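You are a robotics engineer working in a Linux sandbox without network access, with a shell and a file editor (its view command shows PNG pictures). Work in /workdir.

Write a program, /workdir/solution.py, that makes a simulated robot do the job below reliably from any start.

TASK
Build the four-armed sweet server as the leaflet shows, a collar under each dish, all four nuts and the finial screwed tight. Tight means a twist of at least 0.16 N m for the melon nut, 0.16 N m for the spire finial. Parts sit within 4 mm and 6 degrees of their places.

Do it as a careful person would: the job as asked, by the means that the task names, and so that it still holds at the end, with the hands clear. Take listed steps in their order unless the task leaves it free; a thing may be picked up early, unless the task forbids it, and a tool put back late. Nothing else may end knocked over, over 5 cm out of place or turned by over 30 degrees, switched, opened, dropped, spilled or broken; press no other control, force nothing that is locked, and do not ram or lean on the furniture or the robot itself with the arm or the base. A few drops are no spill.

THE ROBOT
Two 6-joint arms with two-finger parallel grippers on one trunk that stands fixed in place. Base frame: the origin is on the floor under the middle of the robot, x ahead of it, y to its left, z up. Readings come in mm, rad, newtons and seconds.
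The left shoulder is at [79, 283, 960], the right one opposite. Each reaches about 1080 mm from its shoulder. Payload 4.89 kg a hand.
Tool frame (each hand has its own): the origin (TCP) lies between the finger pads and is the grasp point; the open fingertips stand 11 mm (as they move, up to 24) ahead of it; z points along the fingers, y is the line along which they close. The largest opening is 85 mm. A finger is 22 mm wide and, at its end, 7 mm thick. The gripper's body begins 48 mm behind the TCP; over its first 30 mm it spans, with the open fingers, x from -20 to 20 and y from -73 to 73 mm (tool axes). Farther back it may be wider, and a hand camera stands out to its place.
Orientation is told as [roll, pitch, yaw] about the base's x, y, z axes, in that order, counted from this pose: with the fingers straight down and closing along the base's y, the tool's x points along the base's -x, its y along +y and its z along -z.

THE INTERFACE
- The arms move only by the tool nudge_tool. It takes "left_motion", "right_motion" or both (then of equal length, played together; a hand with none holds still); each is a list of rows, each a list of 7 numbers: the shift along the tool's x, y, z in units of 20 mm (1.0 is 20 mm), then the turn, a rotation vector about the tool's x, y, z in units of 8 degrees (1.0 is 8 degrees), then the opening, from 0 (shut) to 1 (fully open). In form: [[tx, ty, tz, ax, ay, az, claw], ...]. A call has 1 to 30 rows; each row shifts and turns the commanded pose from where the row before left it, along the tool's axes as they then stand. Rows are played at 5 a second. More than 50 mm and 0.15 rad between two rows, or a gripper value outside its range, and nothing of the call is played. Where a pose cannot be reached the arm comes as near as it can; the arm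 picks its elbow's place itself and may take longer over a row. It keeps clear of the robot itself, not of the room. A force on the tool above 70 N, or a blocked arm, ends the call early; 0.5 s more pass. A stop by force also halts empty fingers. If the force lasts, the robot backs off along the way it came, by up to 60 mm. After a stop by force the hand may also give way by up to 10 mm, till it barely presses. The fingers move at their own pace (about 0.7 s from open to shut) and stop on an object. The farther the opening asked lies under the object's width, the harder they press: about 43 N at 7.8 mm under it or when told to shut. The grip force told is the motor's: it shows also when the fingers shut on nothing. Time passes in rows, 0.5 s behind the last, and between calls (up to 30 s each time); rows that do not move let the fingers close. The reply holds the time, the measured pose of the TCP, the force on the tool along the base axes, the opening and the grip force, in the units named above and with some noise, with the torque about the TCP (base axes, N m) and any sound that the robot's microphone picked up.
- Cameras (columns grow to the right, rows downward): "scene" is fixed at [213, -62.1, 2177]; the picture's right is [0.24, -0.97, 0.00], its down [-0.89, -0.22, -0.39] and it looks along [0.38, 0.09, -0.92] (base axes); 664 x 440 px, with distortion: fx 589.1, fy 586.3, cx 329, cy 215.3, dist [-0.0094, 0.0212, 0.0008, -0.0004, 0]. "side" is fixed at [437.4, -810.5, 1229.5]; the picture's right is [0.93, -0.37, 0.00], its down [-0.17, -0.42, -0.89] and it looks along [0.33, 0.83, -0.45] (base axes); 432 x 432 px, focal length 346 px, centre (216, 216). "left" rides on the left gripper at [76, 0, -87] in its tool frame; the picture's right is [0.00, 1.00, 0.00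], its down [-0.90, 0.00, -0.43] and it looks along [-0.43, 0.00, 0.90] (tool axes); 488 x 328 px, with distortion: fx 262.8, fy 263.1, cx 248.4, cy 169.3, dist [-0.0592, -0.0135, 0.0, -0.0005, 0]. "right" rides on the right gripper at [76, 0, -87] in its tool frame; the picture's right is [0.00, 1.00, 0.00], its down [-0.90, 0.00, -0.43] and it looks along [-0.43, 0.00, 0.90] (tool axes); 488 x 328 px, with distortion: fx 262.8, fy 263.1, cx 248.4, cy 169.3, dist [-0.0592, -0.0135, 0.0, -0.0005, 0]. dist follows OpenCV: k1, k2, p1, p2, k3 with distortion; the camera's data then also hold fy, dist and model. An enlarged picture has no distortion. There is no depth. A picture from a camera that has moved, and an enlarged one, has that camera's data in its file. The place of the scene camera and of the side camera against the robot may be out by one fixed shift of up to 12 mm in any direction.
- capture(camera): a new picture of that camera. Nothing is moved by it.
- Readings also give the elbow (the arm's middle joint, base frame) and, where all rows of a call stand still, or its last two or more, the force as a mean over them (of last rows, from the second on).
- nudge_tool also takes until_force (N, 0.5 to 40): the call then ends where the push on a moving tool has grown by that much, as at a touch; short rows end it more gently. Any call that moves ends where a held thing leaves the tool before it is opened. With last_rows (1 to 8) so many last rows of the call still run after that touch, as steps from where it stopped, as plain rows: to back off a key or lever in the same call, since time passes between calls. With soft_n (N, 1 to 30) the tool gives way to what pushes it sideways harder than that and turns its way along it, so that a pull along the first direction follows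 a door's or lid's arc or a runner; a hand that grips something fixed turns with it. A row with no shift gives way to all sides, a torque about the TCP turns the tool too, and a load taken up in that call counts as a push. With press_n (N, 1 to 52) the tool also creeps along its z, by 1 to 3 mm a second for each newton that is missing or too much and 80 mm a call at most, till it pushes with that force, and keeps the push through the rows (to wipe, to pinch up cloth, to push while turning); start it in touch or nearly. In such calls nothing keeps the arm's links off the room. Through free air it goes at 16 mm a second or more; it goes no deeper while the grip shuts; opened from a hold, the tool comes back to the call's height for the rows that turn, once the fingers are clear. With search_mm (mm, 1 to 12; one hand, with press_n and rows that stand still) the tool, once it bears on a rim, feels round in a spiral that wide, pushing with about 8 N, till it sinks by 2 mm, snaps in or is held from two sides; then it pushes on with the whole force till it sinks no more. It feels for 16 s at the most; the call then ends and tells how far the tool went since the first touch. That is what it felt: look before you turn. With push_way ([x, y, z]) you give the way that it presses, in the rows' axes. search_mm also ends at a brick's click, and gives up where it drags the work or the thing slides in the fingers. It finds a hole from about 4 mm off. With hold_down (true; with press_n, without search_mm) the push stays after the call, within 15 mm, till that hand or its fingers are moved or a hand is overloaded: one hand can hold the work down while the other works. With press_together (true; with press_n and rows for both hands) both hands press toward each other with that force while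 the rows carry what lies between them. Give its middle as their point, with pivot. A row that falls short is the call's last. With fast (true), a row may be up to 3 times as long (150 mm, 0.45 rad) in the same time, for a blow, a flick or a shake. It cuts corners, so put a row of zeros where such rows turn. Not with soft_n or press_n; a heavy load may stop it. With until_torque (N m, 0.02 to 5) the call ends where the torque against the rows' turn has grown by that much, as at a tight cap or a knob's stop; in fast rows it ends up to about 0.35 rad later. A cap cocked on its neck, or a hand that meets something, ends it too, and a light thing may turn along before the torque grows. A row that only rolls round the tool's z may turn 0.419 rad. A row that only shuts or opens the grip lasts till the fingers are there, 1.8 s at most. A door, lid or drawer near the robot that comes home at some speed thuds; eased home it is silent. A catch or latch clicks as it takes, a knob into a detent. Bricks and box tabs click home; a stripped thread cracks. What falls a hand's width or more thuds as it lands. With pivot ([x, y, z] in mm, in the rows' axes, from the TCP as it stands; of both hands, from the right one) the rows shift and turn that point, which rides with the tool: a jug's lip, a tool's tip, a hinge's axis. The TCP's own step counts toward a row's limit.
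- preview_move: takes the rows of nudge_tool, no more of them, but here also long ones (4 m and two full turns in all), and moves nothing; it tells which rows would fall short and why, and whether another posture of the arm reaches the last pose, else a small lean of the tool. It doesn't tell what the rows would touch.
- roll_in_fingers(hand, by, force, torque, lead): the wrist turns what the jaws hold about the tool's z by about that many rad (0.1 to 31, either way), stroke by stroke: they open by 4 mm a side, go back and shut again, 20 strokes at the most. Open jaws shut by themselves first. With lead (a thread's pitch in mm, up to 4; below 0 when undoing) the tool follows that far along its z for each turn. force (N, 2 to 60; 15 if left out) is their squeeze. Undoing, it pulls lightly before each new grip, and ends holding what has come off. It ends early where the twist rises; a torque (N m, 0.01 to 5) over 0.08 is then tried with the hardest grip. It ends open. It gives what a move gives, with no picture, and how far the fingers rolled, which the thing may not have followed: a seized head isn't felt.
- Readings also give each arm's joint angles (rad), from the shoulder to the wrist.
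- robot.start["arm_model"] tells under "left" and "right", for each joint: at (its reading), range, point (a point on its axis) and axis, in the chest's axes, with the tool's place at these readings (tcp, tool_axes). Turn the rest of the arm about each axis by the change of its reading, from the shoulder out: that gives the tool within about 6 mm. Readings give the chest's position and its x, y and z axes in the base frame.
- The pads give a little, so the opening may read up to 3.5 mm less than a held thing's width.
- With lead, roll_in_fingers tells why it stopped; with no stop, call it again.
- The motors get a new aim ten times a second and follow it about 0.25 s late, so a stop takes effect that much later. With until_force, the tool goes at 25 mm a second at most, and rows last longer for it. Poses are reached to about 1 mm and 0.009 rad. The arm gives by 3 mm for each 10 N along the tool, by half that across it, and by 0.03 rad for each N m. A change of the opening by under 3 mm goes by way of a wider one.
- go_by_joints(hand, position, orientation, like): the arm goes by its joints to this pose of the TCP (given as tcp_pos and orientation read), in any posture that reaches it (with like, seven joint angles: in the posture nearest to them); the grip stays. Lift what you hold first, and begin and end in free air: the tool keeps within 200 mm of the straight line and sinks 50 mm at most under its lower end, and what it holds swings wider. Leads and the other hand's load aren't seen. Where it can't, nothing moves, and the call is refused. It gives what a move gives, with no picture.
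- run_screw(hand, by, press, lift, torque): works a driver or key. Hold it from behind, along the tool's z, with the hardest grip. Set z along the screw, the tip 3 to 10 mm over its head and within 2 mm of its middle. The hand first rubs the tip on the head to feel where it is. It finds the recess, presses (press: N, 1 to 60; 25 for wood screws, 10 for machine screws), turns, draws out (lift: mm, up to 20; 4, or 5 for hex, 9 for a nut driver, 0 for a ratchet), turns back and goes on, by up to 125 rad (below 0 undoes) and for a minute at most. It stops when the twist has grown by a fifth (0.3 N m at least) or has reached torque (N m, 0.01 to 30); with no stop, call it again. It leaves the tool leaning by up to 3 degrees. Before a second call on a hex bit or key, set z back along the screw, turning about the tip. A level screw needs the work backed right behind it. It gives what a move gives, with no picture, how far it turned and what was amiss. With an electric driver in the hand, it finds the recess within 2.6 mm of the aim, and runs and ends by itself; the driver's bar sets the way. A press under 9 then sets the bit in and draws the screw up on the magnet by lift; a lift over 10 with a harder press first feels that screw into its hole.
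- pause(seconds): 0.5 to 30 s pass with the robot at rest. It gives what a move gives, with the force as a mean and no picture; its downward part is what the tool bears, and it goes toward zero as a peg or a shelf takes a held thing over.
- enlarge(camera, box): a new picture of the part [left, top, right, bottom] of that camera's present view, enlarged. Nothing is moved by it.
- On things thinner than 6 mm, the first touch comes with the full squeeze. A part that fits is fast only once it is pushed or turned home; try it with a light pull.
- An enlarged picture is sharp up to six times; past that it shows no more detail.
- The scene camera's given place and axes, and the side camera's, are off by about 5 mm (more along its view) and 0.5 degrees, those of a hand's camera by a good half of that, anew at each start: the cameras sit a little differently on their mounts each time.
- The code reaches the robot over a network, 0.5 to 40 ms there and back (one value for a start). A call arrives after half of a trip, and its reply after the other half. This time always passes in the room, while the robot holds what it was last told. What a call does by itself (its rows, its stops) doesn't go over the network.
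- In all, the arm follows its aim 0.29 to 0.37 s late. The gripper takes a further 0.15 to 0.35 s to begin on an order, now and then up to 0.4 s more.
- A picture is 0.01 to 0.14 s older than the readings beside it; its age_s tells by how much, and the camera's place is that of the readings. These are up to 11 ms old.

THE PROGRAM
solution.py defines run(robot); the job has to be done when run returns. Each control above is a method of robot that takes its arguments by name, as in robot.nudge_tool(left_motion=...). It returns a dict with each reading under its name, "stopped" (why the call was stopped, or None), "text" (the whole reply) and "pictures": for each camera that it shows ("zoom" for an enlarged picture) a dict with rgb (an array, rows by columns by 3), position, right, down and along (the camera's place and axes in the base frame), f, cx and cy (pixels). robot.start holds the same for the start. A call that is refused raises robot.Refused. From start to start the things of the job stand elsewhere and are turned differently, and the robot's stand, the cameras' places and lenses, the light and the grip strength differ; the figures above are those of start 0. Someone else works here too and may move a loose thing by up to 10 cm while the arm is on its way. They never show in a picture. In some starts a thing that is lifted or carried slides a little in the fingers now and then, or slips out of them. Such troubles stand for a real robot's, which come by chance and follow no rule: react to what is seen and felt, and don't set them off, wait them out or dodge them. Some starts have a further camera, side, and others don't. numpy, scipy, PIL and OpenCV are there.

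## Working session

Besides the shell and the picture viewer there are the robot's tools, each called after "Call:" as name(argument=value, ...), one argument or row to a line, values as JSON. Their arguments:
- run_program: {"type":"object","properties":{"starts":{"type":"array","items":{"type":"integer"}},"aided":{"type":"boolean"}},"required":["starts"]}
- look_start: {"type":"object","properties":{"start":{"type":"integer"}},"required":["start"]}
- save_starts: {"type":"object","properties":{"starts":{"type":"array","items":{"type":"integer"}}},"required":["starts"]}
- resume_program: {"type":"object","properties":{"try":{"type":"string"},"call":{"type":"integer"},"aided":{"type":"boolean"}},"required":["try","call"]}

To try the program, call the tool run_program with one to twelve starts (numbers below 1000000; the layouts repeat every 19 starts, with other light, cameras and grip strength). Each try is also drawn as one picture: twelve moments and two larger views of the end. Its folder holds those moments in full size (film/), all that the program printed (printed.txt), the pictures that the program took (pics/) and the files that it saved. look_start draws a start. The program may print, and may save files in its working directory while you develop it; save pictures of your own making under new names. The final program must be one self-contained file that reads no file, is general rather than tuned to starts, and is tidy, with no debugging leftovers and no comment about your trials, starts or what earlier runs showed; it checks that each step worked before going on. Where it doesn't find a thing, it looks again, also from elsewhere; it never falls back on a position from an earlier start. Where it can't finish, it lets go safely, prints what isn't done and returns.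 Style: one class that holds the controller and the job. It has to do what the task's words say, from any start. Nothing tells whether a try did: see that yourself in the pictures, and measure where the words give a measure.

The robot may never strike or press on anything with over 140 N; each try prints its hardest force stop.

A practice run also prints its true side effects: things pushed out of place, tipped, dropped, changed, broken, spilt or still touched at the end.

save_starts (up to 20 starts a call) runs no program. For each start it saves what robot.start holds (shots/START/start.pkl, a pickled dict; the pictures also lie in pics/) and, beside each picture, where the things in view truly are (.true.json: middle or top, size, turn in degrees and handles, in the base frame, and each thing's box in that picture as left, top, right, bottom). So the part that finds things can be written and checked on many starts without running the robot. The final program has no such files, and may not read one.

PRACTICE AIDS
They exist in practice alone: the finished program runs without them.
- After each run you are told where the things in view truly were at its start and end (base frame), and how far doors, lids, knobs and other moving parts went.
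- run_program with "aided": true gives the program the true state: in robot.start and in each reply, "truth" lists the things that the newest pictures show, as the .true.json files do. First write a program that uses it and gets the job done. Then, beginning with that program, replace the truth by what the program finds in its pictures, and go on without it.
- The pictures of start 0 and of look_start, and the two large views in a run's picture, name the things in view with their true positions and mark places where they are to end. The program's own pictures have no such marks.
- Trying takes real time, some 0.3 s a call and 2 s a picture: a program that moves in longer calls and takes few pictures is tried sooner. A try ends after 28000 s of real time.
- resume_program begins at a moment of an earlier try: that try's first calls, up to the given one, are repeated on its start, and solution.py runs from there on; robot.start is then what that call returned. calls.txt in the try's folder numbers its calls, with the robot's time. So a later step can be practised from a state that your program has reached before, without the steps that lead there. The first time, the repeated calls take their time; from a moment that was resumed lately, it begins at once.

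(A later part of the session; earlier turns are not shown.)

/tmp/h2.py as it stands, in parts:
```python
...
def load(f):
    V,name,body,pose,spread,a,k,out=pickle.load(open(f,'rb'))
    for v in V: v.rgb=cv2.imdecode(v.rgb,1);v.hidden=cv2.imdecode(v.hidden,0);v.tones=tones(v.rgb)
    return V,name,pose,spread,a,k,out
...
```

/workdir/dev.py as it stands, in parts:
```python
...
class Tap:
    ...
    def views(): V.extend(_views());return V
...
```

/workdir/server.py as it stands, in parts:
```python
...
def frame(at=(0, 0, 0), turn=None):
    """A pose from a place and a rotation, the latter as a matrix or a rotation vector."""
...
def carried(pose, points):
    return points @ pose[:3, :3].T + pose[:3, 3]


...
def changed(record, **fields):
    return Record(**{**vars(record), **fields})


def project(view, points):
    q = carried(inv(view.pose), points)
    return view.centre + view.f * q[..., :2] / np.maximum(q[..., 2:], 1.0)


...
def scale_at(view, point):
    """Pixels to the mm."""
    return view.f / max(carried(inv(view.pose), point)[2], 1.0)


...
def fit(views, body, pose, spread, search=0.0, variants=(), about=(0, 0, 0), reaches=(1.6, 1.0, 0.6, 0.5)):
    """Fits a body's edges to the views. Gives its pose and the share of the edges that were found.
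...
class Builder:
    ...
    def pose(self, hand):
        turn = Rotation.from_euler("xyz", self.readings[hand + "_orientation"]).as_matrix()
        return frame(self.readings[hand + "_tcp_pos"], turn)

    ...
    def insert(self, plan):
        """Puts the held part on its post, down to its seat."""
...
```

```bash
cd /workdir; cd runs/042_start50; n=$(grep -n "Setback: the nut doesn" log.txt | cut -d: -f1); sed -n "$((n-170)),$((n+25))p" log.txt | cut -c1-170 | grep -v "^!! twist" | grep -v "wind<tighten"
```

```text
  #619 nudg l t810 w1163 [654.8 -72.8 857.8] F[-0.4 -0.5 -0.7] g34.0 wind<regrip 
  #620 go_b l t811 w1164 [654.7 -72.7 857. ] F[ 0.2  0.5 -0.3] g34.0 regrip<screw_on 
  #621 nudg l t812 w1168 [654.9 -72.5 856.9] F[ 0.  -0.6 -0.2] g24.9 set_fingers<regrip 
  #622 nudg l t815 w1184 [655.1 -72.3 856.6] F[0.1 2.7 0.6] g24.9 wind<screw_on 
  #623 nudg l t817 w1187 [655.1 -72.7 857. ] F[-0.1  0.1  0.5] g33.9 set_fingers<regrip 
  #624 nudg l t820 w1191 [654.7 -72.3 857.3] F[0.6 0.  0. ] g33.9 wind<regrip 
  #625 go_b l t821 w1191 [654.4 -72.4 856.3] F[-0.4  0.3 -0.4] g33.9 regrip<screw_on 
  #626 nudg l t822 w1194 [654.5 -72.3 856.3] F[-0.1  0.  -0.6] g24.9 set_fingers<regrip 
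  #627 nudg l t826 w1210 [654.3 -72.4 855.9] F[ 0.4  4.5 -0.3] g24.9 wind<screw_on 
  #628 nudg l t827 w1214 [654.8 -73.1 856.2] F[0.1 0.2 0.3] g34.1 set_fingers<regrip 
  #629 nudg l t830 w1217 [654.3 -72.4 856.3] F[-1.2  0.  -0.9] g34.1 wind<regrip 
  #630 go_b l t831 w1218 [654.2 -72.5 855.3] F[ 0.  -0.5 -0.1] g34.1 regrip<screw_on 
  #631 nudg l t832 w1222 [654.4 -72.3 855.3] F[0.4 1.  0.3] g24.9 set_fingers<regrip 
  #632 nudg l t836 w1239 [655.1 -72.2 855.2] F[-2.   3.7 -0.8] g24.9 wind<screw_on 
  #633 nudg l t837 w1243 [654.7 -72.9 855.4] F[-0.1  0.1  0.4] g34.1 set_fingers<regrip 
  #634 nudg l t840 w1247 [654.1 -72.2 855.8] F[0.3 0.4 0.1] g34.1 wind<regrip 
  #635 go_b l t841 w1248 [654.3 -72.2 854.7] F[ 0.4  0.2 -0.5] g34.1 regrip<screw_on 
  #636 nudg l t842 w1252 [654.4 -72.1 854.7] F[ 0.4 -0.4 -0.5] g24.9 set_fingers<regrip 
  #637 nudg l t846 w1270 [654.4 -72.  854.7] F[0.1 1.7 0.2] g24.9 wind<screw_on 
  #638 nudg l t847 w1273 [654.5 -72.  854.8] F[0.7 0.2 0.4] g34.1 set_fingers<regrip 
  #639 nudg l t850 w1277 [653.9 -72.5 854.8] F[ 0.8  0.  -0.3] g34.1 wind<regrip 
  #640 go_b l t851 w1278 [653.9 -72.5 853.6] F[0.5 0.5 0. ] g34.1 regrip<screw_on 
  #641 nudg l t852 w1282 [654.1 -72.1 853.6] F[ 0.3  0.5 -0.5] g24.9 set_fingers<regrip 
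  #642 nudg l t855 w1298 [653.6 -73.4 853.4] F[ 0.6 -0.8  0.8] g24.3 wind<screw_on stopped in row 14 (left hand): the torque grew by the amount asked
!! left 0.7523939121123178 -1.9861355472244255
  #643 nudg l t857 w1302 [654.1 -72.1 853.6] F[0.2 0.5 0.2] g33.8 set_fingers<regrip 
  #644 nudg l t860 w1305 [653.7 -72.4 853.3] F[ 1.2  0.2 -0.2] g33.8 wind<regrip 
  #645 go_b l t861 w1306 [654.3 -72.2 853.4] F[1.  0.1 0.1] g33.8 regrip<tighten 
  #646 nudg l t862 w1310 [654.6 -72.6 853.4] F[ 0.5  1.9 -0.1] g24.8 set_fingers<regrip 
  #669 nudg l t903 w1480 [653.4 -73.1 853. ] F[-0.8 -0.6 -0.1] g33.9 set_fingers<regrip 
  #670 nudg l t906 w1484 [653.7 -73.1 853.5] F[ 0.1  0.3 -0.4] g33.9 wind<regrip 
  #671 go_b l t907 w1485 [654.9 -72.7 852.7] F[ 0.2 -0.3  0.1] g33.9 regrip<tighten 
  #672 nudg l t908 w1488 [655.  -72.5 852.6] F[-0.3  1.3  0.6] g24.7 set_fingers<regrip 
  #695 nudg l t951 w1644 [654.1 -71.9 852.1] F[ 0.  -0.8  0.4] g33.7 set_fingers<regrip 
  #696 nudg l t954 w1648 [654.3 -72.8 852.8] F[-0.3  0.3 -0.2] g33.7 wind<regrip 
  #697 go_b l t955 w1649 [654.3 -72.9 852.9] F[-0.6 -0.6 -0.4] g33.7 regrip<tighten 
  #698 nudg l t956 w1652 [654.5 -72.6 852.9] F[-0.3  0.7  1. ] g24.6 set_fingers<regrip 
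act>mount>screw_on>tighten>
!! Setback: the nut doesn't get tight
  #721 nudg l t998 w1786 [654.2 -73.  853.4] F[-0.4  0.   0.1] g33.5 set_fingers<let_go 
  #722 nudg l t1000 w1788 [654.2 -73.  911.9] F[ 0.1  0.2 -0.3] g33.5 let_go<back_off 
  #723 nudg l t1007 w1793 [ 419.1  473.3 1010.5] F[ 0.2 -0.2  0.5] g33.5 travel<park 
  #724 nudg l t1008 w1794 [ 398.3  521.1 1019.3] F[0.4 0.2 0.9] g33.5 travel<park 
  #725 go_b l t1009 w1794 [ 399.9  520.4 1019.1] F[ 0.  -0.9  0. ] g33.5 travel<park 
  survey 725 [('nut', [656.0, -72.0], 0, 1.65)]
== act call 739 t 1009 wall 1809
  #740 nudg r t1021 w1817 [655.1 -71.6 914.3] F[ 0.1  0.3 -0.2] g33.5 travel<take 
  #741 go_b r t1022 w1818 [655.3 -72.8 913.3] F[-0.2 -0.6 -1. ] g33.5 travel<take 
  fit120 #742 locate nut 0.84 d [ 0.29  0.17 -0.03] w [ 0. -0.  0.]
  fit121 #742 locate nut 0.63 d [ 1.09  0.09 -0.49] w [ -0.6  -0.7 109.2]
  fit122 #742 locate finial 0.59 d [-1.34 -0.51 -0.07] w [ 0. -0.  0.]
  fit123 #742 locate finial 0.48 d [ 2.28 -5.58  0.22] w [  0.4  -0.2 -61.8]
  #743 nudg r t1025 w1822 [656.7 -72.2 859.6] F[ 0.2  0.1 -0.5] g33.5 go_gently<take 
  #744 go_b r t1026 w1823 [655.8 -72.8 853.2] F[-0.3  0.2  0.6] g33.5 take<shift 
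  #745 nudg r t1027 w1825 [655.9 -72.4 853.4] F[-0.4 -0.1  0.1] g24.4 set_fingers<grip 
  #746 nudg r t1029 w1830 [655.7 -70.1 876.4] F[ 0.6  7.7 -7.9] g24.4 go_gently<take 
  fit124 #747 measure_grip nut 0.68 d [ 0.36 -0.17  0.3 ] w [ 2.8 -0.1 -0.2]
  #748 nudg r t1035 w1848 [ 678.8 -211.3  809.3] F[ 1.9  0.2 13.4] g24.9 travel<shift 
  #749 nudg r t1036 w1850 [ 670.7 -209.2  817.9] F[ 0.9  0.6 -3.5] g24.9 travel<shift 
act>clear_way><genexpr>>set_aside>shift>travel>
!! Setback: the right arm was stopped: it touches something
  #750 nudg r t1038 w1854 [ 671.1 -210.2  882.5] F[ 0.3 -0.9 -1.7] g24.9 draw_out<back_off 
  #751 nudg r t1040 w1856 [ 676.4 -209.3  808.3] F[ 0.4 -2.7 21.5] g25.2 travel<put_away 
  #752 nudg r t1041 w1858 [ 671.3 -208.5  814.7] F[-0.2  0.1 -2.7] g25.2 travel<put_away 
```

View /workdir/runs/042_start50/film.png

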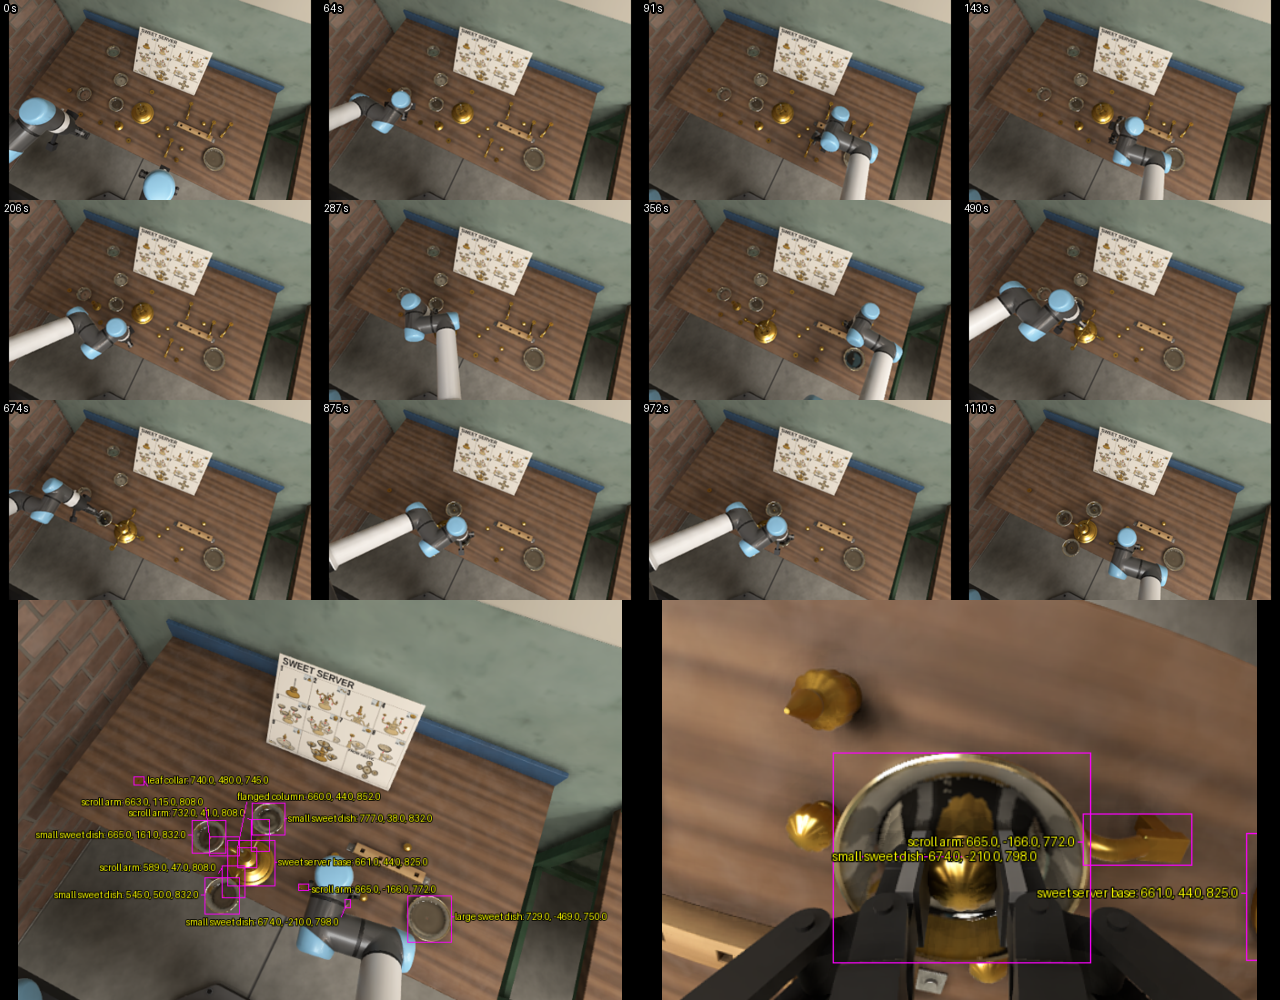

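```bash
cd /workdir/runs/042_start50; grep "^!! twist" log.txt | awk '{printf "%s:%s/%s ", $3,$6,$7} NR%22==0{print "\n"}'; echo; for d in ../042_start5[19] ../042_start68 ../041_start4[568] ../039_start{39,41,43}; do echo $d; grep "^!! twist\|^!! left" $d/log.txt | awk '/left/{printf "\n  left %.1f %.1f: ", $3,$4} /twist/{printf "%s ", $6; g=$7} END{print " grip " g}' | tr -d ']'; done
```

```text
2.55:0.08]/24.7 2.3:0.18]/24.5 2.05:0.09]/25.3 1.8:0.08]/24.4 1.55:0.16]/24.9 1.3:0.16]/25.0 1.05:0.03]/24.6 0.8:0.14]/24.8 0.55:0.21]/24.6 0.3:0.11]/25.0 0.05:0.14]/24.5 -0.2:0.18]/25.4 -0.45:0.13]/24.9 -0.7:0.16]/24.4 -0.95:0.09]/25.2 -1.2:0.15]/24.7 -1.45:0.11]/24.8 -1.7:0.14]/25.2 -1.95:0.14]/24.6 -2.2:0.04]/24.4 -2.45:0.17]/24.6 -2.7:0.17]/24.4 

2.55:0.02]/25.4 2.3:0.16]/25.1 2.05:0.24]/24.4 1.8:0.07]/24.7 1.55:0.18]/25.3 1.3:0.19]/24.9 1.05:0.1]/24.8 0.8:0.15]/24.6 0.55:0.11]/25.5 0.3:0.15]/25.5 0.05:0.08]/25.2 -0.2:0.16]/24.6 -0.45:0.2]/24.6 -0.7:0.11]/25.0 -0.95:0.14]/25.2 -1.2:0.15]/24.6 -1.45:0.03]/25.4 -1.7:0.17]/25.0 -1.95:0.21]/24.6 -2.2:0.06]/25.0 -2.45:0.13]/24.6 -2.7:0.14]/24.7 

2.55:0.08]/24.2 2.3:0.19]/24.4 2.05:0.19]/24.6 1.8:0.08]/24.7 1.55:0.12]/24.8 1.3:0.17]/24.8 1.05:0.16]/24.5 0.8:0.06]/24.4 0.55:0.14]/24.6 0.3:0.18]/24.7 0.05:-0.09]/25.0 -0.2:0.18]/24.9 -0.45:0.19]/24.7 -0.7:0.01]/24.2 -0.95:0.22]/24.5 -1.2:0.23]/24.1 -1.45:0.07]/24.4 -1.7:0.16]/24.8 -1.95:0.21]/24.5 -2.2:0.09]/24.6 -2.45:0.19]/24.7 -2.7:0.17]/24.4 


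../042_start51

  left 0.8 -2.0: 0.17 0.23 0.31 0.31 
  left 0.8 -1.4: 0.17 0.27 0.3 0.2 0.25 
  left 0.8 -1.6: 0.06 0.15 0.32 0.16 0.23 0.2 0.36 
  left 0.8 -1.8: 0.04 0.23 0.32 0.24 
  left 0.8 -1.3: 0.15 0.09 0.18 0.25 0.26 0.12 0.25  grip 38.1
../042_start59

  left 0.8 -1.6: 0.15 0.17 0.23 0.27 0.07 0.18 0.25 
  left 0.8 -1.8: 0.16 0.11 0.22 0.11 0.22 0.28 
  left 0.8 -1.6: 0.19 0.14 0.17 0.26 0.21 0.13 0.14 0.28 0.1 0.28 
  left 0.8 -2.0: 0.06 0.16 0.2 0.14 0.21 0.28 0.17 0.13 0.11 0.21 0.17 0.18 0.29 0.1 0.24 
  left 0.8 -1.4: 0.12 0.16 0.14 0.21 0.25 0.18 0.23 0.21 0.16 0.17 0.15 0.17 0.15 0.21 0.27  grip 33.8
../042_start68

  left 0.8 -1.9: 0.17 0.19 0.28 0.19 0.22 0.24 
  left 0.8 -1.6: 0.07 0.13 0.15 0.14 0.21 0.23 0.23 0.19 0.26 
  left 0.8 -1.8: 0.21 0.26 0.22 0.23 
  left 0.8 -2.0: 0.12 0.23 0.2 0.27 0.07 0.21 0.31 
  left 0.8 -1.7: 0.14 0.22 0.17 0.27 0.08 0.2 0.24  grip 33.6
../041_start45

  left 0.8 -1.6: 0.18 0.14 0.13 0.16 0.22 0.07 0.15 0.22 0.05 0.17 0.21 0.13 0.21 0.16 0.18 0.12 0.12 0.21 0.01 0.06 0.13 0.09 0.19 0.27 0.09 0.24 0.25 
  left 0.8 -1.7: 0.15 0.23 0.14 0.17 0.16 0.14 0.08 0.14 0.17 0.13 0.16 0.19 0.1 0.11 0.2 0.06 0.2 0.24 0.12 0.21 0.2 0.17 0.18 0.18 0.11 0.05 0.16 0.23 0.08 0.2 0.23 0.07 0.2 0.28 
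  left 0.8 -1.6: 0.08 0.07 0.15 0.15 0.21 0.1 0.11 0.25 0.1 0.19 0.25 0.11 0.15 0.16 0.15 0.16 0.14 0.17 0.11 0.02 0.2 0.08 0.17 0.26 0.06 0.19 0.23 0.14 0.2 0.2 0.12 0.14 0.15 0.2 0.14 0.16 0.23 
  left 0.8 -1.5: 0.09 0.12 0.12 0.14 0.19 0.21 0.19 0.03 0.17 0.19 0.16 0.16 0.2 0.07 0.11 0.16 0.15 0.12 0.25 0.22 0.08 0.21 0.18 0.13 0.16 0.11 0.22 0.11 0.17 0.21 0.08 0.24 0.15 0.05 0.19 0.23 
  left 0.8 -1.6: 0.15 0.13 0.11 0.17 0.13 0.05 0.16 0.16 0.09 0.2 0.16 0.11 0.11 0.11 0.13 0.14 0.12 0.18 0.1 0.18 0.23 0.05 0.21 0.24 0.12 0.22 0.16 0.15 0.19 0.12 0.12 0.12 0.08 0.19 0.11 0.2 0.19 0.11 0.2 0.22  grip 24.9
../041_start46

  left 0.8 -2.1: 0.11 0.21 0.18 0.34 0.06 0.33 0.31 
  left 0.8 -1.5: 0.09 0.16 0.29 0.27 0.2 0.27 
  left 0.8 -1.9: 0.13 0.16 0.23 0.25 0.16 0.18 0.32 
  left 0.8 -1.6: 0.2 0.29 0.19 0.19 0.23 0.33 
  left 0.8 -2.0: 0.09 0.19 0.11 0.29 0.07 0.31 0.27  grip 43.3
../041_start48

  left 0.8 -1.8: 0.09 0.17 0.06 0.23 0.22 0.12 0.19 0.16 0.12 0.07 0.15 0.16 0.1 0.16 0.26 
  left 0.8 -2.2: 0.06 0.11 0.18 0.24 0.1 0.16 0.18 0.08 0.19 0.22 0.06 0.17 0.21 0.08 0.17 0.17 0.22 
  left 0.8 -1.9: 0.14 0.11 0.18 0.19 0.08 0.13 0.18 0.15 0.15 0.15 0.22 0.07 0.18 0.19 0.08 0.2 0.25 0.04 0.19 0.2 0.07 0.22 
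  left 0.8 -1.9: 0.07 0.14 0.12 0.11 0.12 0.14 0.06 0.16 0.19 0.08 0.26 0.24 0.07 0.24 
  left 0.8 -1.7: 0.11 0.25 0.09 0.23 0.12 0.17 0.17 0.12 0.13 0.15 0.13 0.18 0.05 0.17 0.13 0.04 0.21 0.19 0.09 0.24  grip 30.2
../039_start39

  left 0.8 -1.5: 0.01 0.15 0.24 0.25 0.47 
  left 0.8 -1.7: 0.17 0.19 0.32 0.41 0.27 
  left 0.8 -1.9: 0.24 0.28 0.41 
  left 0.8 -1.8: 0.16 0.31 0.37 0.32 
  left 0.8 -1.5: 0.26 0.34 0.21 0.3  grip 44.1
../039_start41

  left 0.8 -1.7: 0.14 0.24 0.3 0.18 0.27 
  left 0.8 -1.9: 0.07 0.2 0.16 0.39 0.04 0.31 0.27 
  left 0.8 -1.6: 0.13 0.32 0.19 0.22 0.29 
  left 0.8 -1.6: 0.08 0.2 0.22 0.3 0.13 0.2 0.28 
  left 0.8 -1.4: 0.14 0.18 0.24 0.15 0.3 0.1 0.23  grip 35.0
../039_start43

  left 0.8 -1.9: 0.09 0.16 0.1 0.16 0.18 0.14 0.15 0.17 0.2 0.07 0.16 0.22 0.07 0.23 0.23 
  left 0.8 -1.8: 0.09 0.08 0.15 0.19 0.24 0.08 0.23 0.22 
  left 0.8 -1.7: 0.06 0.06 0.13 0.13 0.28 0.04 0.23 0.23 
  left 0.8 -2.1: 0.12 0.16 0.19 0.14 0.07 0.17 0.26 0.08 0.26 0.25 
  left 0.8 -1.6: 0.15 0.2 0.08 0.17 0.22 0.05 0.22 0.28  grip 30.9
```

```bash
cd /workdir; python - <<'EOF'
import pickle,numpy as np,glob
T=np.array([pickle.load(open(f,'rb'))[h+'_wrist_torque'] for f in glob.glob('shots/*/start.pkl') for h in('left','right')]);print(T.std(0),T.mean(0))
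EOF
for d in runs/03[3-9]_* runs/04[12]_*; do echo -n "$(basename $d):$(grep '^!! twist' $d/log.txt | tail -1 | awk '{print $NF}') "; done; echo
for s in 59 68 50; do echo == $s; n=$(grep -n "Setback: the .* camera lost" runs/042_start$s/log.txt | cut -d: -f1); head -$((n+8)) runs/042_start$s/log.txt | grep "fit\|survey\|Setback" | cut -c1-130 | tail -14; done
n=$(grep -n "Setback: the finial" runs/042_start68/log.txt | cut -d: -f1); sed -n "$((n-32)),$((n+1))p" runs/042_start68/log.txt | cut -c1-150
```

```text
[0.01859318 0.02127514 0.01909482] [-2.63157895e-03  5.47807413e-19  3.42105263e-03]
033_start0:one 034_start0: 035_start22: 035_start25: 035_start28: 035_start34: 036_start23:41.4 036_start44:39.8 036_start47:43.7 036_start53: 037_start34:43.0 037_start37:40.8 037_start47:43.3 037_start53:44.2 038_start20: 038_start21: 038_start24: 038_start26: 039_start39:44.1 039_start40: 039_start41:35.0 039_start43:30.9 041_start45:24.9 041_start46:43.3 041_start48:30.2 041_start49: 042_start50:24.4 042_start51:38.1 042_start59:33.8 042_start68:33.6 
== 59
  fit3 #29 calibrate collar 1.00 d [-0.17 -0.07 -0.53] w [-0. -0.  0.]
  fit4 #32 calibrate collar 0.97 d [ 1.14  0.24 -1.27] w [ 0.  0. -0.]
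  fit5 #35 calibrate collar 1.00 d [ 1.83  2.7  -0.49] w [-0. -0.  0.]
  fit6 #38 calibrate collar 0.96 d [-0.07  0.58 -1.06] w [-0. -0.  0.]
  fit7 #41 calibrate collar 0.98 d [-1.48  1.63 -0.47] w [-0. -0. -0.]
  fit8 #45 calibrate collar 1.00 d [-3.91 -1.64 -0.49] w [-0. -0. -0.]
  fit9 #48 calibrate collar 0.98 d [-0.27 -0.74 -0.06] w [-0.  0. -0.]
  fit10 #51 calibrate collar 1.00 d [ 1.53  2.21 -0.74] w [-0.  0. -0.]
  fit11 #56 calibrate nut 0.39 d [ 1.07 -1.95 -0.32] w [-0. -0. -0.]
  fit12 #59 calibrate nut 0.57 d [-0.04 -2.19 -1.48] w [-0. -0. -0.]
  fit13 #62 calibrate nut 0.39 d [ 0.52 -1.5  -0.73] w [-0.  0.  0.]
!! Setback: the right camera lost sight of a nut
  survey 64 []
  fit14 #83 calibrate column 0.89 d [ 1.84 -1.42 -2.78] w [ 0. -0.  0.]
== 68
  fit1 #22 calibrate collar 0.97 d [-7.66  2.24  1.42] w [0. 0. 0.]
  fit2 #25 calibrate collar 0.00 d [0. 0. 0.] w [ 0.  0. -0.]
  fit3 #28 calibrate collar 0.00 d [0. 0. 0.] w [ 0.  0. -0.]
  fit4 #31 calibrate collar 0.00 d [0. 0. 0.] w [ 0.  0. -0.]
!! Setback: the left camera lost sight of a collar
  survey 33 [('small dish', [678.0, -78.0], 0, 1.2), ('collar', [725.0, 294.0], 0, 1.94), ('finial', [723.0, -391.0], 0, 1.27)]
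  fit5 #51 calibrate collar 0.95 d [-7.52  3.13  1.71] w [ 0. -0. -0.]
== 50
  fit7 #39 calibrate collar 0.97 d [-2.58 -2.17 -2.08] w [-0. -0.  0.]
  fit8 #43 calibrate collar 1.00 d [ 2.41 -4.33 -2.78] w [-0. -0.  0.]
  fit9 #46 calibrate collar 0.97 d [-0.33 -1.53 -1.16] w [-0. -0.  0.]
  fit10 #49 calibrate collar 1.00 d [-2.38  2.6  -2.02] w [ 0. -0.  0.]
  fit11 #55 calibrate nut 0.64 d [-3.92 -4.34  0.13] w [-0.  0.  0.]
  fit12 #58 calibrate nut 0.58 d [0.49 0.32 1.57] w [-0.  0. -0.]
  fit13 #61 calibrate nut 0.61 d [0.92 0.18 1.14] w [-0. -0. -0.]
  fit14 #64 calibrate nut 0.62 d [-1.34  0.15 -2.16] w [-0. -0.  0.]
  fit15 #67 calibrate nut 0.70 d [ 5.62 -4.82  1.68] w [ 0. -0.  0.]
  fit16 #70 calibrate nut 0.57 d [ 2.9  -2.88  1.84] w [-0.  0. -0.]
  fit17 #73 calibrate nut 0.50 d [7.24 2.56 0.73] w [-0. -0.  0.]
!! Setback: the right camera lost sight of a nut
  survey 75 []
  fit18 #92 calibrate nut 0.87 d [-3.48 -3.33 -0.36] w [ 0. -0. -0.]
  #899 nudg r t1329 w2403 [ 678.7 -144.9  953.9] F[-0.4 -0.2 -1.2] g3.9 travel<line_up 
  #900 go_b r t1330 w2404 [ 677.3 -144.2  953.9] F[-0.6  0.5 -1.2] g3.9 travel<line_up 
  #901 go_b r t1331 w2406 [ 677.7 -144.   944.4] F[ 0.4 -0.6 -1.2] g3.9 settle<thread_on 
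  #902 go_b r t1332 w2407 [ 677.3 -144.2  941. ] F[-0.3  0.2 -0.7] g3.9 thread_on<insert 
  #903 go_b r t1332 w2409 [ 677.2 -143.9  938.8] F[-0.3 -0.5 -0.9] g3.9 thread_on<insert 
  #904 go_b r t1333 w2412 [ 677.3 -143.8  937.4] F[0.1 0.6 0. ] g3.9 thread_on<insert 
  #905 nudg r t1336 w2425 [ 678.  -144.6  928.1] F[0. 0. 0.] g3.9 touch_down<push_home stopped in row 12 (right hand): TOUCH
!! home 4 -1.8 [0. 0. 0.]
  #906 nudg r t1338 w2429 [ 678.  -144.5  928.2] F[0.  0.4 0.5] g13.0 set_fingers<let_go 
  #907 nudg r t1339 w2430 [ 677.4 -174.9  980.4] F[-0.3 -0.4  0.6] g13.0 let_go<insert 
  fit159 #908 check_seat large dish 0.85 d [ 0.25 -0.09 -0.27] w [ 0.2 -0.1 -0.1]
!! seat large dish 0.85 [ 0.26 -0.07 -0.27] 0.2
** large dish on 4 right #908 wall 2431
== act call 908 t 1339 wall 2431
  #909 nudg r t1342 w2435 [ 613.3 -275.3  830.3] F[0.4 0.5 1. ] g34.7 travel<take 
  #910 go_b r t1343 w2436 [ 612.  -276.7  830.9] F[-0.2  0.1 -0.2] g34.7 travel<take 
  fit160 #911 locate finial 0.77 d [ 0.1   0.19 -0.19] w [ 0. -0.  0.]
  fit161 #911 locate finial 0.35 d [ 0.46 -6.47  0.78] w [  0.7   1.1 121.3]
  #912 nudg r t1346 w2441 [ 610.9 -277.2  776.5] F[-0.5  0.1  0.2] g34.7 go_gently<take 
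  #913 go_b r t1347 w2442 [ 612.3 -276.9  770.5] F[-0.4 -0.3  0.6] g34.7 take<mount 
  #914 nudg r t1349 w2444 [ 612.3 -276.9  770.6] F[0.3 1.3 0.2] g25.5 set_fingers<grip 
  #915 nudg r t1350 w2447 [ 611.  -275.9  798.7] F[-1.  0. -1.] g25.5 go_gently<take 
  fit162 #916 measure_grip finial 0.93 d [ 0.12 -0.4  -0.28] w [0.  0.2 0.1]
  #917 nudg r t1354 w2454 [ 712.5 -115.9  962.4] F[-0.8  0.2 -1.5] g25.5 travel<measure_post 
  #918 go_b r t1355 w2456 [ 713.  -115.3  965.6] F[-0.3  0.4 -0.6] g25.5 travel<measure_post 
  #920 nudg r t1356 w2459 [712.3 -10.  963.2] F[-0.8 -0.8 -0.8] g25.5 travel<measure_post 
  #921 go_b r t1357 w2461 [713.  -10.9 965.6] F[ 0.   0.5 -0.7] g25.5 travel<measure_post 
  fit163 #922 measure_post large dish 0.85 d [ 0.03 -1.57  0.02] w [ 0.3 -0.   0. ]
  fit164 #923 measure_grip finial 0.96 d [-2.98 -0.04 -1.97] w [-0.  -0.1 -0.1]
  #924 nudg r t1359 w2467 [680.5 -83.2 956. ] F[-0.1 -0.8 -1.2] g25.5 travel<line_up 
  #925 go_b r t1360 w2468 [679.9 -81.6 956.3] F[-0.8  0.6 -1.3] g25.5 travel<line_up 
act>mount>screw_on>start_thread>
!! Setback: the finial sits askew in the fingers
  #926 nudg r t1361 w2469 [680.  -81.6 956.3] F[-0.8  0.3 -1.4] g25.5 draw_out<back_off 
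```

```bash
cd /workdir; for d in runs/03[5-9]_* runs/04[12]_*; do echo "$(basename $d) $(grep ' calibrate ' $d/log.txt | grep fit | awk '{if($4!=k){printf " | %s",$4;k=$4}; printf " %d",$5*100}')"; done | cut -c1-170
cat > /tmp/cal.py <<'EOF'
import sys;sys.path.insert(0,'/workdir')
from server import *
import pickle,glob,re
for d in sorted(glob.glob('/workdir/runs/04[12]_*')+glob.glob('/workdir/runs/039_*')):
    groups=[[]]
    for l in open(d+'/log.txt'):
        if l.startswith('== act'): groups.append([])
        m=re.match(r'  fit(\d+) #\d+ calibrate',l)
        if m: groups[-1].append(int(m[1]))
    out=[]
    for g in groups:
        V=[];P=[]
        for k in g:
            views,name,_,pose,spread,a,kw,(seen,share)=pickle.load(open(f'{d}/fit{k:03d}.pkl','rb'))
            if share>0.55: V.append(views[0]);P.append(project(views[0],carried(seen,kw['about'])));p=carried(seen,kw['about'])
        if len(V)<5: continue
        def misses(x):
            o=[(project(changed(v,pose=v.pose@frame(x[:3],x[3:6])),x[6:])-p)/scale_at(v,x[6:]) for v,p in zip(V,P)]
            return np.r_[np.ravel(o)/0.2,x[:6]/(3,3,3,.006,.006,.006)]
        r=least_squares(misses,np.r_[np.zeros(6),p],loss='soft_l1',x_scale='jac')
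        out.append(f'{name}{len(V)} med{np.median(abs(r.fun[:-6]))*.2:.2f} mean{np.mean(abs(r.fun[:-6]))*.2:.2f} x{np.round(r.x[:3],1)}')
    print(d[-11:],out)
EOF
python /tmp/cal.py
```

```text
035_start22  | collar 98 98 100 97 100 95 98 100 97 100 | nut 46 83 76 92 71 81 81 78 83 72
035_start25  | collar 99 97 0 0 100 97 100 98 100 97 99 100 95 100 | column 94 98 96 85 99 97 98 94 87 100
035_start28  | collar 95 97 100 97 100 96 97 100 99 100 92 91 92 91 91 91 90 90 93 91
035_start34  | collar 93 97 100 97 100 97 96 100 97 100 96 96 100 99 100 97 96 100 96 100
036_start23  | collar 95 97 100 98 100 96 97 100 99 | nut 69 89 78 91 81 87 84 77 92 76
036_start44  | collar 98 98 100 97 100 95 98 100 96 100 | column 67 95 90 80 91 95 89 95 82 100
036_start47  | collar 94 95 100 97 100 96 98 100 99 100 | nut 83 94 81 94 85 92 88 81 93 85
036_start53  | collar 96 97 100 97 100 97 96 100 98 100 91 97 100 98 100 97 98 100 99 100
037_start34  | collar 95 97 100 97 100 97 97 100 97 100 96 97 100 97 100 95 96 100 98 100
037_start37  | collar 94 97 100 99 99 95 97 100 97 100 | nut 85 73 68 85 63 86 73 66 88 72
037_start47  | collar 91 96 100 98 100 97 98 100 99 100 | nut 83 94 82 94 86 91 89 81 94 85
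037_start53  | collar 96 97 100 97 100 98 96 100 98 100 90 97 100 98 100 97 97 100 98 100
038_start20  | collar 97 98 98 100 96 98 100 98 100 | nut 59 84 76 92 78 81 82 86 76
038_start21  | collar 95 94 100 98 100 95 98 100 97 100 | nut 75 88 84 93 80 88 89 84 91 86
038_start24  | collar 97 98 100 97 100 98 98 100 97 100 | nut 64 90 81 89 78 85 83 76 88 76
038_start26  | collar 98 98 100 98 100 97 99 100 96 100 97 96 100 97 100 96 96 100 98 100
039_start39  | collar 99 97 98 100 97 99 100 98 100 | nut 70 90 83 94 86 87 83 87 82
039_start40  | collar 97 95 99 100 96 97 100 97 100 | nut 54 48 50 89 75 75 96 68 83 78 72 88 67
039_start41  | collar 81 97 100 97 100 96 98 100 96 100 | nut 56 85 76 95 73 83 81 77 85 78
039_start43  | collar 95 98 100 97 100 98 98 100 99 100 | nut 42 56 65 80 70 73 77 66 78 67
041_start45  | collar 95 98 100 98 100 97 99 100 95 100 96 97 100 99 100 97 97 100 98 100
041_start46  | collar 91 97 98 100 94 97 100 98 100 96 97 81 100 95 97 100 98 100
041_start48  | collar 99 0 0 0 97 97 100 98 100 97 97 100 97 100 99 97 100 98 100 95 98 100 98 100
041_start49  | collar 96 96 100 98 100 95 98 100 97 100 84 98 | column 95 95 100 86 96 95 98 99 77 100
042_start50  | collar 100 95 100 98 100 96 97 100 97 100 | nut 64 57 61 62 70 56 50 87 90 79 89 82 91 86 82 91 91
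042_start51  | collar 97 97 100 97 100 97 99 100 98 100 98 96 98 100 96 96 100 96 100
042_start59  | collar 96 95 100 97 100 96 98 100 98 100 | nut 39 56 39 | column 89 96 95 100 93 85 94 87 98
042_start68  | collar 97 0 0 0 95 97 100 98 100 97 97 100 98 100 97 97 98 100 96 98 100 96 100
039_start39 ['collar9 med0.06 mean0.09 x[ 2.   0.8 -0.4]', 'nut9 med0.06 mean0.08 x[0.8 3.6 2.1]']
039_start40 ['collar9 med0.07 mean0.08 x[ 1.2 -1.9 -2.5]', 'nut10 med0.05 mean0.09 x[-0.3 -0.8  8.1]']
039_start41 ['collar10 med0.07 mean0.08 x[-3.8 -1.8  6.9]', 'nut10 med0.05 mean0.08 x[-1.  -0.2 -2.1]']
039_start43 ['collar10 med0.09 mean0.08 x[-3.9  0.2  2.1]', 'nut9 med0.07 mean0.10 x[ 0.7  2.6 -5.4]']
041_start45 ['collar10 med0.07 mean0.10 x[-0.4  0.3 -1.6]', 'collar10 med0.05 mean0.05 x[ 2.  -0.8  1. ]']
041_start46 ['collar9 med0.10 mean0.11 x[-0.7 -0.4  4.8]', 'collar9 med0.05 mean0.06 x[ 0.7 -0.4  0.2]']
041_start48 ['collar10 med0.05 mean0.08 x[ 1.5 -2.7 -2.5]', 'collar10 med0.04 mean0.06 x[-1.6 -1.8 -1. ]']
041_start49 ['collar10 med0.07 mean0.08 x[ 1.4  0.1 -3.2]', 'column10 med0.10 mean0.14 x[-0.3 -3.2  6.9]']
042_start50 ['collar10 med0.06 mean0.08 x[ 0.8 -1.8 -3.5]', 'nut6 med0.13 mean0.29 x[0.4 3.5 6.1]', 'nut10 med0.11 mean0.10 x[1.3 3.2 6.6]']
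042_start51 ['collar10 med0.06 mean0.08 x[-2.4 -1.3  4. ]', 'collar9 med0.03 mean0.06 x[-1.5  1.3 -1.3]']
042_start59 ['collar10 med0.11 mean0.12 x[ 2.9  0.7 -1. ]', 'column9 med0.02 mean0.07 x[ 2.   0.5 -4.2]']
042_start68 ['collar10 med0.02 mean0.04 x[1.2 1.1 2.3]', 'collar9 med0.03 mean0.04 x[ 0.8 -3.5 -2.2]']
```

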